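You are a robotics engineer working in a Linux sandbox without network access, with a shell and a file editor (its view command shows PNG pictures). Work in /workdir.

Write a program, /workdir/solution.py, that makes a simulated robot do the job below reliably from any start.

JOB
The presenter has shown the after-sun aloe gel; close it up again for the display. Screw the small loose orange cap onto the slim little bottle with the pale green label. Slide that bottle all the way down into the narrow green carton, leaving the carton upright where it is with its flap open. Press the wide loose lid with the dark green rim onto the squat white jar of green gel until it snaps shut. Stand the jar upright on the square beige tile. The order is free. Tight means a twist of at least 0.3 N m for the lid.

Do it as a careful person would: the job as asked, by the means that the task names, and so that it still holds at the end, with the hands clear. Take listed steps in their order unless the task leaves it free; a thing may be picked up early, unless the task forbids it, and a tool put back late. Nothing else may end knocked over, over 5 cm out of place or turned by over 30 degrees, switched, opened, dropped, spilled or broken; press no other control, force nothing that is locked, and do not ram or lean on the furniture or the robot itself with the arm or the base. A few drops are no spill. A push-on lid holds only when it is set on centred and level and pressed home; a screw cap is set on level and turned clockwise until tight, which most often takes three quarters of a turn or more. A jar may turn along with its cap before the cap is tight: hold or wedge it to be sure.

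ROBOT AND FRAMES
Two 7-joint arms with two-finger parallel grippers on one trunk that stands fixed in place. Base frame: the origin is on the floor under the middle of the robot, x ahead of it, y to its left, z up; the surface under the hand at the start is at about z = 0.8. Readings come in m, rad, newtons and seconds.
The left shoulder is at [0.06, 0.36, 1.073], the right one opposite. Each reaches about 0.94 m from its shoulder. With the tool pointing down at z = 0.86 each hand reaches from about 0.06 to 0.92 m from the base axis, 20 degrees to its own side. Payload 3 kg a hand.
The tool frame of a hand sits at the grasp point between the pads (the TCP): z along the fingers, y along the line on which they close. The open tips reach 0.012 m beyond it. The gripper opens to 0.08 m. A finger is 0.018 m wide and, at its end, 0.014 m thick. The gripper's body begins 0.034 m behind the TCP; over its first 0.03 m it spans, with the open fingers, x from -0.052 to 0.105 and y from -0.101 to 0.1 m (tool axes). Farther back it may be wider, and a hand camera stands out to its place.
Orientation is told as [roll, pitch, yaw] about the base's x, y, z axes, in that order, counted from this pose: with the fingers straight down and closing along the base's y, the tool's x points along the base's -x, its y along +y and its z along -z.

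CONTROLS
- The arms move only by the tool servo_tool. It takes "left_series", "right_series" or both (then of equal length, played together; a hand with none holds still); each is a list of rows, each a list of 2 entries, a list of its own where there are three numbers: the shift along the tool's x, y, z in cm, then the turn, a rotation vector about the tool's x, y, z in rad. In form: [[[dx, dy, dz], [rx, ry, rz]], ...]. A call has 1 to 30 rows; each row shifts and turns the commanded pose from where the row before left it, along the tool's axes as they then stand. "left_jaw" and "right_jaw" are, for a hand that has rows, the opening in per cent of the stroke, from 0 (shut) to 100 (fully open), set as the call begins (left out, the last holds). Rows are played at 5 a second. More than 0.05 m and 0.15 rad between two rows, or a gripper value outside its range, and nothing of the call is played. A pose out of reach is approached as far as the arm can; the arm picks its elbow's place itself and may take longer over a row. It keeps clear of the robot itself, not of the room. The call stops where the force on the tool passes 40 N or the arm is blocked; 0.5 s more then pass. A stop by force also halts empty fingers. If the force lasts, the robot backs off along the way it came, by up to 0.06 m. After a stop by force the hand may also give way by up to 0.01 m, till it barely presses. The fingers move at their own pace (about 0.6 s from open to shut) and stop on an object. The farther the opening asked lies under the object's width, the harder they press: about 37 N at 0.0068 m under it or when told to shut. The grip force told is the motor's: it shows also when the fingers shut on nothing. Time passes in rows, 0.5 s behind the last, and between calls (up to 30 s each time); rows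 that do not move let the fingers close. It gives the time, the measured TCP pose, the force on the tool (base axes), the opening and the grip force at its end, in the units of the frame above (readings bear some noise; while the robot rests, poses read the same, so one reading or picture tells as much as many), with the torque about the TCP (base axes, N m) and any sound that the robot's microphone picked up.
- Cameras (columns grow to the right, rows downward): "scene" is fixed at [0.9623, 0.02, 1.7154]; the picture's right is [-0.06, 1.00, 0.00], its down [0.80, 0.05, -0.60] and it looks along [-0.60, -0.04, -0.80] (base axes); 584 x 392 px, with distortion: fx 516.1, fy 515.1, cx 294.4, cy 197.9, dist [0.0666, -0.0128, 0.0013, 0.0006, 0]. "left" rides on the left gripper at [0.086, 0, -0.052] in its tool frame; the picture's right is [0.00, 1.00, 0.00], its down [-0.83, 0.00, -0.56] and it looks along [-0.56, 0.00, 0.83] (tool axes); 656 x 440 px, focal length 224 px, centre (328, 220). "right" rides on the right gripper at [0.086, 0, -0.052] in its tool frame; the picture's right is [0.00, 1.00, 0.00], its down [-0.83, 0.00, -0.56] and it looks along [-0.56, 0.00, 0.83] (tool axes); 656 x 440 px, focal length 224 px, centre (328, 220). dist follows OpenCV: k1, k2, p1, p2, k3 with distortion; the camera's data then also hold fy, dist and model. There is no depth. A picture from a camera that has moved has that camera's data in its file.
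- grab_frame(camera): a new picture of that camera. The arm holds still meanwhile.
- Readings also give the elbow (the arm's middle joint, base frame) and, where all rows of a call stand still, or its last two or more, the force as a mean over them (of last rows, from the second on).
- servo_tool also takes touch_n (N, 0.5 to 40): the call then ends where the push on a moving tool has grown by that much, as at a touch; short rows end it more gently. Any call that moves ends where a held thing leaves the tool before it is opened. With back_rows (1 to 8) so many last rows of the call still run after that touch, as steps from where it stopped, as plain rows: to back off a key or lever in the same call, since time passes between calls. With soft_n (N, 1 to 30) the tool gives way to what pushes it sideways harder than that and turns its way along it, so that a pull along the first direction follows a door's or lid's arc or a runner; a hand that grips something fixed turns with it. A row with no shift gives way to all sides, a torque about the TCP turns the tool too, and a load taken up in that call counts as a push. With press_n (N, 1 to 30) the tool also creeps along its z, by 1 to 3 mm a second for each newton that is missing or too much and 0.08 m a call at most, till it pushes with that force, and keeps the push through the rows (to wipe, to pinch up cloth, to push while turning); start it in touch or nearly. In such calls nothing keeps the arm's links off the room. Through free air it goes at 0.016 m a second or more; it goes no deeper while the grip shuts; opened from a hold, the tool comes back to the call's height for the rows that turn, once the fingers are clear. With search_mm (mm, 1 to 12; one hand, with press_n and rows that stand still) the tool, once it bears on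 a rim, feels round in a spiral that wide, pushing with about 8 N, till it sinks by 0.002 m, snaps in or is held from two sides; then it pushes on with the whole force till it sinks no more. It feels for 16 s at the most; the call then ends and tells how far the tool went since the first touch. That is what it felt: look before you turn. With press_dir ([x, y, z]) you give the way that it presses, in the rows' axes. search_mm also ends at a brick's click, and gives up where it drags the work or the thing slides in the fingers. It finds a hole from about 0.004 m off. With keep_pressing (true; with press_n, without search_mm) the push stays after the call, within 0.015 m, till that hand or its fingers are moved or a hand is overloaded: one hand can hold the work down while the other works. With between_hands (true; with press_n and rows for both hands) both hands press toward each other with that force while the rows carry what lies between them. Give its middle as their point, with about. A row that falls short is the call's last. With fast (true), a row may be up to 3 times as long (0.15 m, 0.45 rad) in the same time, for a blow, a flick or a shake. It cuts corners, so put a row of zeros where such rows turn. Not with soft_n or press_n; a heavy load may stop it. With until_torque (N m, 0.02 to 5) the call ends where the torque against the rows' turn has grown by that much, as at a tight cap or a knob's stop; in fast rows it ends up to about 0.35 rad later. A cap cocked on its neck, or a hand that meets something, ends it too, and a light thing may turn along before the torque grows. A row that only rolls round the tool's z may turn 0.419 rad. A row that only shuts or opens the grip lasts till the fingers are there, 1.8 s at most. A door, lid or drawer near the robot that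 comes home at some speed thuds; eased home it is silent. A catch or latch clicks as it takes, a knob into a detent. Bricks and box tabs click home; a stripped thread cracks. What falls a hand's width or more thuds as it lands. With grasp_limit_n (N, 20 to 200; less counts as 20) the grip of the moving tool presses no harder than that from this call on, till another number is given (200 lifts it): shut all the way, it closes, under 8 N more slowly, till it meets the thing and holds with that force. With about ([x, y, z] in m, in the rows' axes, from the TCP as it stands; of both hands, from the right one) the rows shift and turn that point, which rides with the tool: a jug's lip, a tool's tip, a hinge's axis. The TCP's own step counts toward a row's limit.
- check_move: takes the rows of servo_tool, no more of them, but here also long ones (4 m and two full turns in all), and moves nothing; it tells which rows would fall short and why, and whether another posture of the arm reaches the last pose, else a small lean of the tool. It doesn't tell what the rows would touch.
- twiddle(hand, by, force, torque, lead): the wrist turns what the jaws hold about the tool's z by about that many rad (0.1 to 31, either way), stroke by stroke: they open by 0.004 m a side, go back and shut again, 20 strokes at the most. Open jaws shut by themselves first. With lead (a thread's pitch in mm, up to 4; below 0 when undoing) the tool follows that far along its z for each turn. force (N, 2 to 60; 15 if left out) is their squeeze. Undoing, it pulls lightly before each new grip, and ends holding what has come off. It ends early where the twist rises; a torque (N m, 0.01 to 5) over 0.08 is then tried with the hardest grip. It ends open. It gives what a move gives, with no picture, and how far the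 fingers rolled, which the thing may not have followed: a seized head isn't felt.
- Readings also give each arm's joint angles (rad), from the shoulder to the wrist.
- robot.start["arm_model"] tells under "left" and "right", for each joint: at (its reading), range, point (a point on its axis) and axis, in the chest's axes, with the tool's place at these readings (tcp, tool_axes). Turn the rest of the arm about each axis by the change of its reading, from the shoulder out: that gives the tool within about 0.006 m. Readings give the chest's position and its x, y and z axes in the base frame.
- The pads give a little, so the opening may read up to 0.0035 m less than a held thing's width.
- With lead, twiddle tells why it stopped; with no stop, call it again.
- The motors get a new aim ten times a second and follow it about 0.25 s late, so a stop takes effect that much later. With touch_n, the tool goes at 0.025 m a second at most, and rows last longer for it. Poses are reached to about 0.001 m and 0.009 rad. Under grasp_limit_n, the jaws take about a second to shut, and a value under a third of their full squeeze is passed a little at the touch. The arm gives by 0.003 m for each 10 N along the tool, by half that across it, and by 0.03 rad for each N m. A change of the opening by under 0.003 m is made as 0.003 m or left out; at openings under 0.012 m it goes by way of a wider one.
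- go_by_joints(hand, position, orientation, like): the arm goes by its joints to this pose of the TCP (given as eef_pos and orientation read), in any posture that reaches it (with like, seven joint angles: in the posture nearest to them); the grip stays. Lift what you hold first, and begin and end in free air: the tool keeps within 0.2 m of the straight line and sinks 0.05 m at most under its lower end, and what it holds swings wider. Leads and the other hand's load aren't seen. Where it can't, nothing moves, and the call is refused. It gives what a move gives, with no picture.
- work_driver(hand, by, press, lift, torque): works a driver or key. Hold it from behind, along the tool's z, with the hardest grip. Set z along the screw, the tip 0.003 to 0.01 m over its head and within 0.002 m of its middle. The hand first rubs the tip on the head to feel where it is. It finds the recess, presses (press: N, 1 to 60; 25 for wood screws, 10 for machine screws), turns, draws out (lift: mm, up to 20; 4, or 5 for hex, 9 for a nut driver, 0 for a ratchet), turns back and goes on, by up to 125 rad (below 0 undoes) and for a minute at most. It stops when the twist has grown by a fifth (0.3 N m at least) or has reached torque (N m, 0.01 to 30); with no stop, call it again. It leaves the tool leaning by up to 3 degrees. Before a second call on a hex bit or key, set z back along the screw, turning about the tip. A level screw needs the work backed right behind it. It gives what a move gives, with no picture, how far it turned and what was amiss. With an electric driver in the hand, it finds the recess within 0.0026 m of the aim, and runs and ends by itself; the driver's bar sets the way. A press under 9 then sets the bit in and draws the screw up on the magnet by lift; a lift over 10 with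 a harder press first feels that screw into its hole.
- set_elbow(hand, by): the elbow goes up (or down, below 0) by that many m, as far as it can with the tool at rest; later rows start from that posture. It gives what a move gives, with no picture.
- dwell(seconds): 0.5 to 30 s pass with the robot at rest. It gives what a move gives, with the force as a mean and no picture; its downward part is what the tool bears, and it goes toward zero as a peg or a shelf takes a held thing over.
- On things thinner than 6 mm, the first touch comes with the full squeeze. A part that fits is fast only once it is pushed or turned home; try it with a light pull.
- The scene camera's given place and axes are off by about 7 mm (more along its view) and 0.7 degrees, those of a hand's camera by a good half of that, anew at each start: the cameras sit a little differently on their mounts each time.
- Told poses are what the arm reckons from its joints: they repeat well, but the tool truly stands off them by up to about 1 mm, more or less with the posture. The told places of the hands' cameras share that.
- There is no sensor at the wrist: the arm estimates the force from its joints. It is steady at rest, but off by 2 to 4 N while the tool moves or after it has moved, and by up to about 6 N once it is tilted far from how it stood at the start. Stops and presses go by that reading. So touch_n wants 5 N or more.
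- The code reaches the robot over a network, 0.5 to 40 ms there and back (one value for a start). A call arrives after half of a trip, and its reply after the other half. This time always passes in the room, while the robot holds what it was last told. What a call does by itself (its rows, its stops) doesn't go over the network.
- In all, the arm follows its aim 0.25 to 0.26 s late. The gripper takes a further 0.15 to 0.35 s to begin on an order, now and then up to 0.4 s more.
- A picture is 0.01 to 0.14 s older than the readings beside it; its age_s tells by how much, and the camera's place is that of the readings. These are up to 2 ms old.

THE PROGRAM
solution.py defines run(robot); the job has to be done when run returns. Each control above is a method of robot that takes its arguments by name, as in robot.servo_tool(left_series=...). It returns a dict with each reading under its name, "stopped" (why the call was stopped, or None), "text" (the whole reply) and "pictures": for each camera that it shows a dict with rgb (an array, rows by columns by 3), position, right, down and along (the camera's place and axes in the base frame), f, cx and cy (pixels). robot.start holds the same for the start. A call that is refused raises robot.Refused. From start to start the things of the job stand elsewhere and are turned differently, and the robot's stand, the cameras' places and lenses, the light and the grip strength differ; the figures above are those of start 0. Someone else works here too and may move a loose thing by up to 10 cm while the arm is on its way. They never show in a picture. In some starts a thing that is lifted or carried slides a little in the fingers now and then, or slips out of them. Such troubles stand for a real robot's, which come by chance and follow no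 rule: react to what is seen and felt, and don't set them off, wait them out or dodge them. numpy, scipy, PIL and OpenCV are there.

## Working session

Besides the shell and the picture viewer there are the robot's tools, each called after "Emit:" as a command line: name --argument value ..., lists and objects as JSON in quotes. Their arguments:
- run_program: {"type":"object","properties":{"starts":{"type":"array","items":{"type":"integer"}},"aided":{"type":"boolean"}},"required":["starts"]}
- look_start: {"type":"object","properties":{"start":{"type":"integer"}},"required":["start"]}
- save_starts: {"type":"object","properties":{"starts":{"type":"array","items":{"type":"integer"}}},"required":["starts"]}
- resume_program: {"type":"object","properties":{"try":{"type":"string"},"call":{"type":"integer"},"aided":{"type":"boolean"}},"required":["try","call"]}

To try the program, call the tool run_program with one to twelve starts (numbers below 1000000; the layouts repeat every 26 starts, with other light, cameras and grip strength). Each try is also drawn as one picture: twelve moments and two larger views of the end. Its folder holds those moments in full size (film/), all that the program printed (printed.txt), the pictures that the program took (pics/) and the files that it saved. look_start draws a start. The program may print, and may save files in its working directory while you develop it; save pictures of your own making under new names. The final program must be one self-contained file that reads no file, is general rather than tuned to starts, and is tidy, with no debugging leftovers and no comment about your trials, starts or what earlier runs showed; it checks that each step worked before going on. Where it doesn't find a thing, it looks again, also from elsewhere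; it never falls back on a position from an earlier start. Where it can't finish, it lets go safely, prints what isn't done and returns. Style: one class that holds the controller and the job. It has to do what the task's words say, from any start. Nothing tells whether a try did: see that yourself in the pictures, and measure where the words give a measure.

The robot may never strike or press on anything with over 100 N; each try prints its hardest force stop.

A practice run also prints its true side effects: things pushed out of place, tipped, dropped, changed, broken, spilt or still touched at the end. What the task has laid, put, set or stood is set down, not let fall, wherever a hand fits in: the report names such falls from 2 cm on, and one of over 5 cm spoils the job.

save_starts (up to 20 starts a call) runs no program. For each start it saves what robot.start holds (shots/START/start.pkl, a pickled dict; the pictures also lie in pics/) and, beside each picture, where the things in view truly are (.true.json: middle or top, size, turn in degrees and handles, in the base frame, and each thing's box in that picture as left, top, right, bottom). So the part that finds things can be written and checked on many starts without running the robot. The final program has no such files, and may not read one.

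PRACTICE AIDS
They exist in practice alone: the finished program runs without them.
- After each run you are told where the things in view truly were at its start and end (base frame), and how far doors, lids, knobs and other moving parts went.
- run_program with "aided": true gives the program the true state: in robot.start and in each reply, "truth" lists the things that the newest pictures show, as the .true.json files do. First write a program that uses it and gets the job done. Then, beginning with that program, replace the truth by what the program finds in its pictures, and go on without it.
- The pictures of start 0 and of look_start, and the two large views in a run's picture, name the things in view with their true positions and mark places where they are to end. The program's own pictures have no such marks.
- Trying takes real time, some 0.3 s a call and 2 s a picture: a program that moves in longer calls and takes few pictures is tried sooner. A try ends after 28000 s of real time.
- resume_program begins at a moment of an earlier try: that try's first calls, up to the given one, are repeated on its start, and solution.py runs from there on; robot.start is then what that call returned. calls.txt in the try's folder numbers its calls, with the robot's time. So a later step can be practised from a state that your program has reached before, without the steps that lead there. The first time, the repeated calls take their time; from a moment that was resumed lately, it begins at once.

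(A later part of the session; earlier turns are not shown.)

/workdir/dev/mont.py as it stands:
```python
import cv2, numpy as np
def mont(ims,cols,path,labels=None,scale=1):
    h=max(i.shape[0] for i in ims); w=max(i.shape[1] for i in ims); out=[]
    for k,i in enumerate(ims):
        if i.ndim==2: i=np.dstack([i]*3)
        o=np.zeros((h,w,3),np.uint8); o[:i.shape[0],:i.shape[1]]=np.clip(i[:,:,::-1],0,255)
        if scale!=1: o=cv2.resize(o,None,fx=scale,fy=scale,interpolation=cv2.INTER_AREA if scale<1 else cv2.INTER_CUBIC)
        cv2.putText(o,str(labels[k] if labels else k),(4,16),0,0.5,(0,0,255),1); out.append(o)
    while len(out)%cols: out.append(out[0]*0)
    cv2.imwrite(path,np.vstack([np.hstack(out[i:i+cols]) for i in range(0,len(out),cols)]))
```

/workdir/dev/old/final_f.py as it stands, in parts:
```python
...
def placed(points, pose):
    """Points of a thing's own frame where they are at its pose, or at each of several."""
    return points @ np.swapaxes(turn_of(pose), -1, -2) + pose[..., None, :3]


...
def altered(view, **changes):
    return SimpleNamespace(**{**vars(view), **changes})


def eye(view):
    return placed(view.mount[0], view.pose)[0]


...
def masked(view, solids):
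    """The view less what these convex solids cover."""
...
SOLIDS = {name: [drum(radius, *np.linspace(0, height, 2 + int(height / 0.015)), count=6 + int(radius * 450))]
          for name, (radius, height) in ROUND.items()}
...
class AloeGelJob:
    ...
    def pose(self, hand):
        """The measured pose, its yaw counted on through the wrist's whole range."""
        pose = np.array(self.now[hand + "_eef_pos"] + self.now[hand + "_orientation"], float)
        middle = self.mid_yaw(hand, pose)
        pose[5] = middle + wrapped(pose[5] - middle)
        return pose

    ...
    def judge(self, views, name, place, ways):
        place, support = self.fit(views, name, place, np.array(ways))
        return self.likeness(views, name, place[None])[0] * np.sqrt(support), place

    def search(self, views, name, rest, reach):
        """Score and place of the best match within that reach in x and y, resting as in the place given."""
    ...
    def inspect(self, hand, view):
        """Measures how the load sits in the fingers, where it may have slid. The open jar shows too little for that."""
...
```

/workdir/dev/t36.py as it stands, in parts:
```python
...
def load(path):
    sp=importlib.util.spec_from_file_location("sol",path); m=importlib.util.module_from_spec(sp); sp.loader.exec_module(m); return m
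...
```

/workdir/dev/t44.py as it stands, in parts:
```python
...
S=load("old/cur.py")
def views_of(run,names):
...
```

```bash
cd /workdir/dev; cp old/final_f.py old/cur.py; cat t36.py | head -30; cat > t47.py <<'EOF'
from t44 import *
import cv2
def go(run,cal,names,jar):
    j,vs=views_of(run,cal+names); j.upset=False
    ims=[]
    for n,v in zip(names,vs[len(cal):]):
        h="right"; j.load={h:("lid",np.array([0,0,-.0142,0,0,0.])),"left":None}
        try: j.inspect(h,S.altered(v,pose=np.zeros(6)))
        except RuntimeError as e: print(e)
        g=j.load[h][1]; sc=j.judge([S.altered(v,pose=np.zeros(6))],"lid",g,np.eye(6)[:1]*.001)[0]
        vm=S.masked(v,[S.placed(S.SOLIDS["lid"][0],np.r_[S.placed(g[:3],v.pose)[0],v.pose[3:]+g[3:]])])
        s,p=j.search([vm],"jar",np.r_[jar,.8,0,0,0],.012)
        print(run,n,"mount",round(j.mount[h][0],2),"pose",v.pose.round(3),"lid",(g*1e3).round(1),round(sc,2),"jar",round(s,2),((p[:2]-jar)*1e3).round(1))
        im=cv2.imread(f"../runs/{run}/pics/{n}.png")[90:400,140:520]; ims.append(im)
    return np.hstack(ims)
a=go("052_start3109",["014_right","016_right"],["102_right","104_right","152_right","189_right"],np.array([.532,.073]))
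import re
b=go("049_start3098",["015_right","017_right"],["122_right","125_right","171_right","208_right"],np.array([.5,.1]))
cv2.imwrite("v/a.png",np.vstack([a,b]))
EOF
python t47.py
```

```text
import sys,glob,importlib.util,numpy as np,cv2
from types import SimpleNamespace as NS
from scipy.spatial.transform import Rotation as R
from views import pic
from mont import mont
def load(path):
    sp=importlib.util.spec_from_file_location("sol",path); m=importlib.util.module_from_spec(sp); sp.loader.exec_module(m); return m
def job(S):
    j=S.AloeGelJob.__new__(S.AloeGelJob); j.mount={}; j.now={h+k:v for h in S.HANDS for k,v in (("_opening",0.08),)}
    j.pose=lambda h: np.zeros(6); return j
def raw(S,f):
    p=pic(f); j=job(S); got=[]
    j.robot=NS(grab_frame=lambda camera:{"pictures":{camera:p}})
    j.calibrate=lambda *a:(got.append(a[-1]),S.MOUNT)[1]
    j.look("left"); return p,got[0]
def delta(S,m): return np.r_[1e3*(m[0]-S.MOUNT[0]),np.degrees(R.from_matrix(m[1]@S.MOUNT[1].T).as_rotvec())]
def draw(S,p,view,m):
    im=cv2.resize(p["rgb"],None,fx=3,fy=3,interpolation=cv2.INTER_CUBIC)
    v=S.altered(view,mount=m,pose=np.zeros(6))
    for pad in S.PADS:
        h=cv2.convexHull(((S.project(v,pad)+.5)*3).astype(np.int32)); cv2.polylines(im,[h],True,(255,0,0),1)
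    return im[3*220:3*400,3*150:3*510]
if __name__=="__main__":
    S=load("old/final_b.py"); ims=[]; labs=[]
    for f in sys.argv[1:]:
        p,v=raw(S,f); m=job(S).calibrate(v); print(f,delta(S,m).round(1)); ims.append(draw(S,p,v,m)); labs.append(f[-30:])
    mont(ims,1,"v/a.png",labs)
052_start3109 102_right mount 0.88 pose [ 0.599 -0.091  0.874  0.002 -0.     0.381] lid [  0.2   0.  -14.6   0.3   1.3   0. ] 0.96 jar 0.11 [ 0.6 -0. ]
052_start3109 104_right mount 0.88 pose [ 0.532  0.072  0.919  0.001 -0.003  0.31 ] lid [ -0.1   0.  -14.8  -1.1   0.9   0. ] 0.94 jar 0.99 [-1.5 -0.1]
052_start3109 152_right mount 0.88 pose [ 0.53   0.075  0.914 -0.    -0.001  0.104] lid [  0.7   0.  -20.5   0.4  -0.6   0. ] 0.94 jar 0.91 [-2.1  2. ]
052_start3109 189_right mount 0.88 pose [5.310e-01 7.500e-02 9.200e-01 1.000e-03 2.000e-03 1.183e+00] lid [  0.1   0.  -14.3   0.9  -7.1   0. ] 0.95 jar 0.9 [-2.   1.8]
049_start3098 122_right mount 0.95 pose [ 0.78  -0.241  0.873  0.002  0.007  0.076] lid [  1.   -0.1 -13.1  -8.4  -0.2   0. ] 0.89 jar 0.0 [0. 4.]
049_start3098 125_right mount 0.95 pose [ 0.645 -0.007  0.919 -0.006 -0.003  0.458] lid [  1.   -0.1 -13.1  -9.4   0.7   0. ] 0.91 jar 0.0 [-10.2   3.8]
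049_start3098 171_right mount 0.95 pose [ 0.644 -0.005  0.911  0.004  0.002  0.259] lid [  1.   -0.1 -13.  -13.2  12.1   0. ] 0.89 jar 0.0 [-11.4  -8.2]
049_start3098 208_right mount 0.95 pose [ 6.440e-01 -5.000e-03  9.200e-01  1.000e-03  1.000e-03  2.553e+00] lid [  0.3  -0.1 -15.2  -4.4   5.7   0. ] 0.86 jar 0.0 [31.5 14.6]
```

View /workdir/dev/v/a.png

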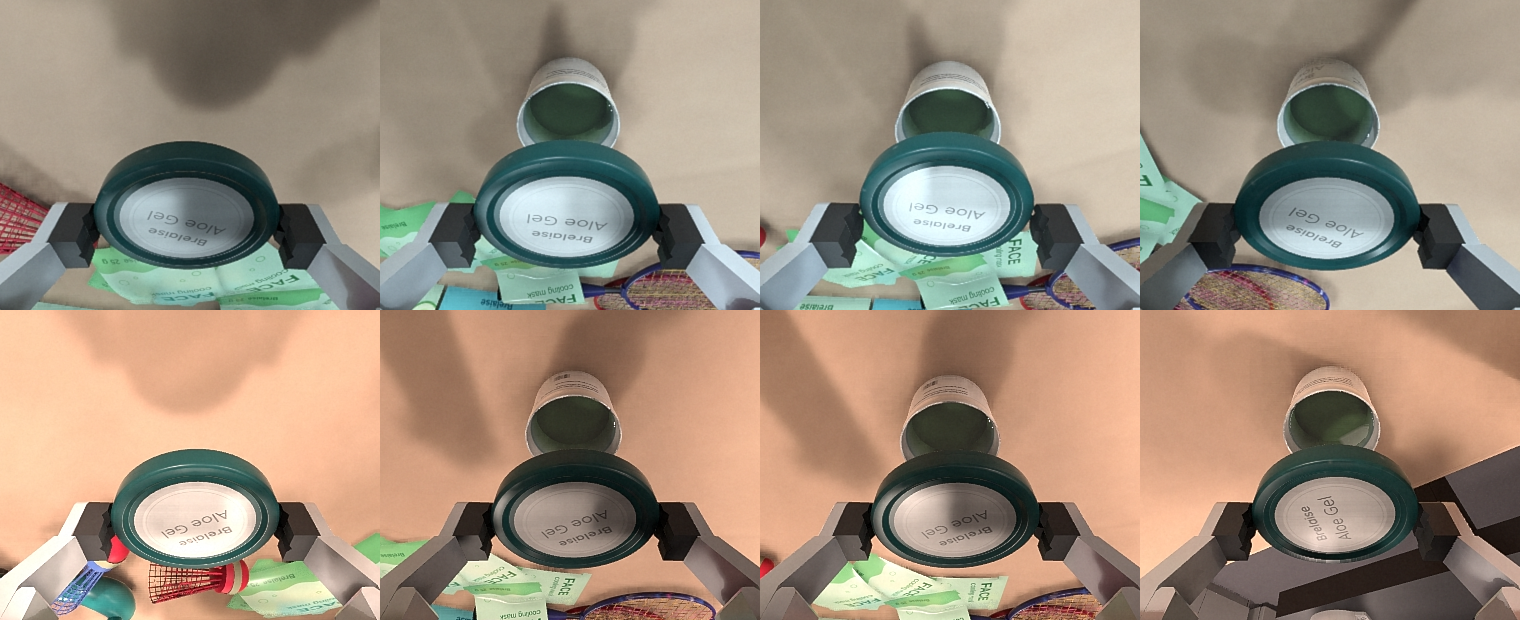

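```bash
cd /workdir; cmp solution.py dev/old/final_f.py && echo same; grep -c '^class ' solution.py; grep -n 'print(\|[^_]open(\|truth\|pickle\|json' solution.py
```

```text
same
1
1224:                print("Setback:", setback)
1231:                print("Not done:", lack)
```

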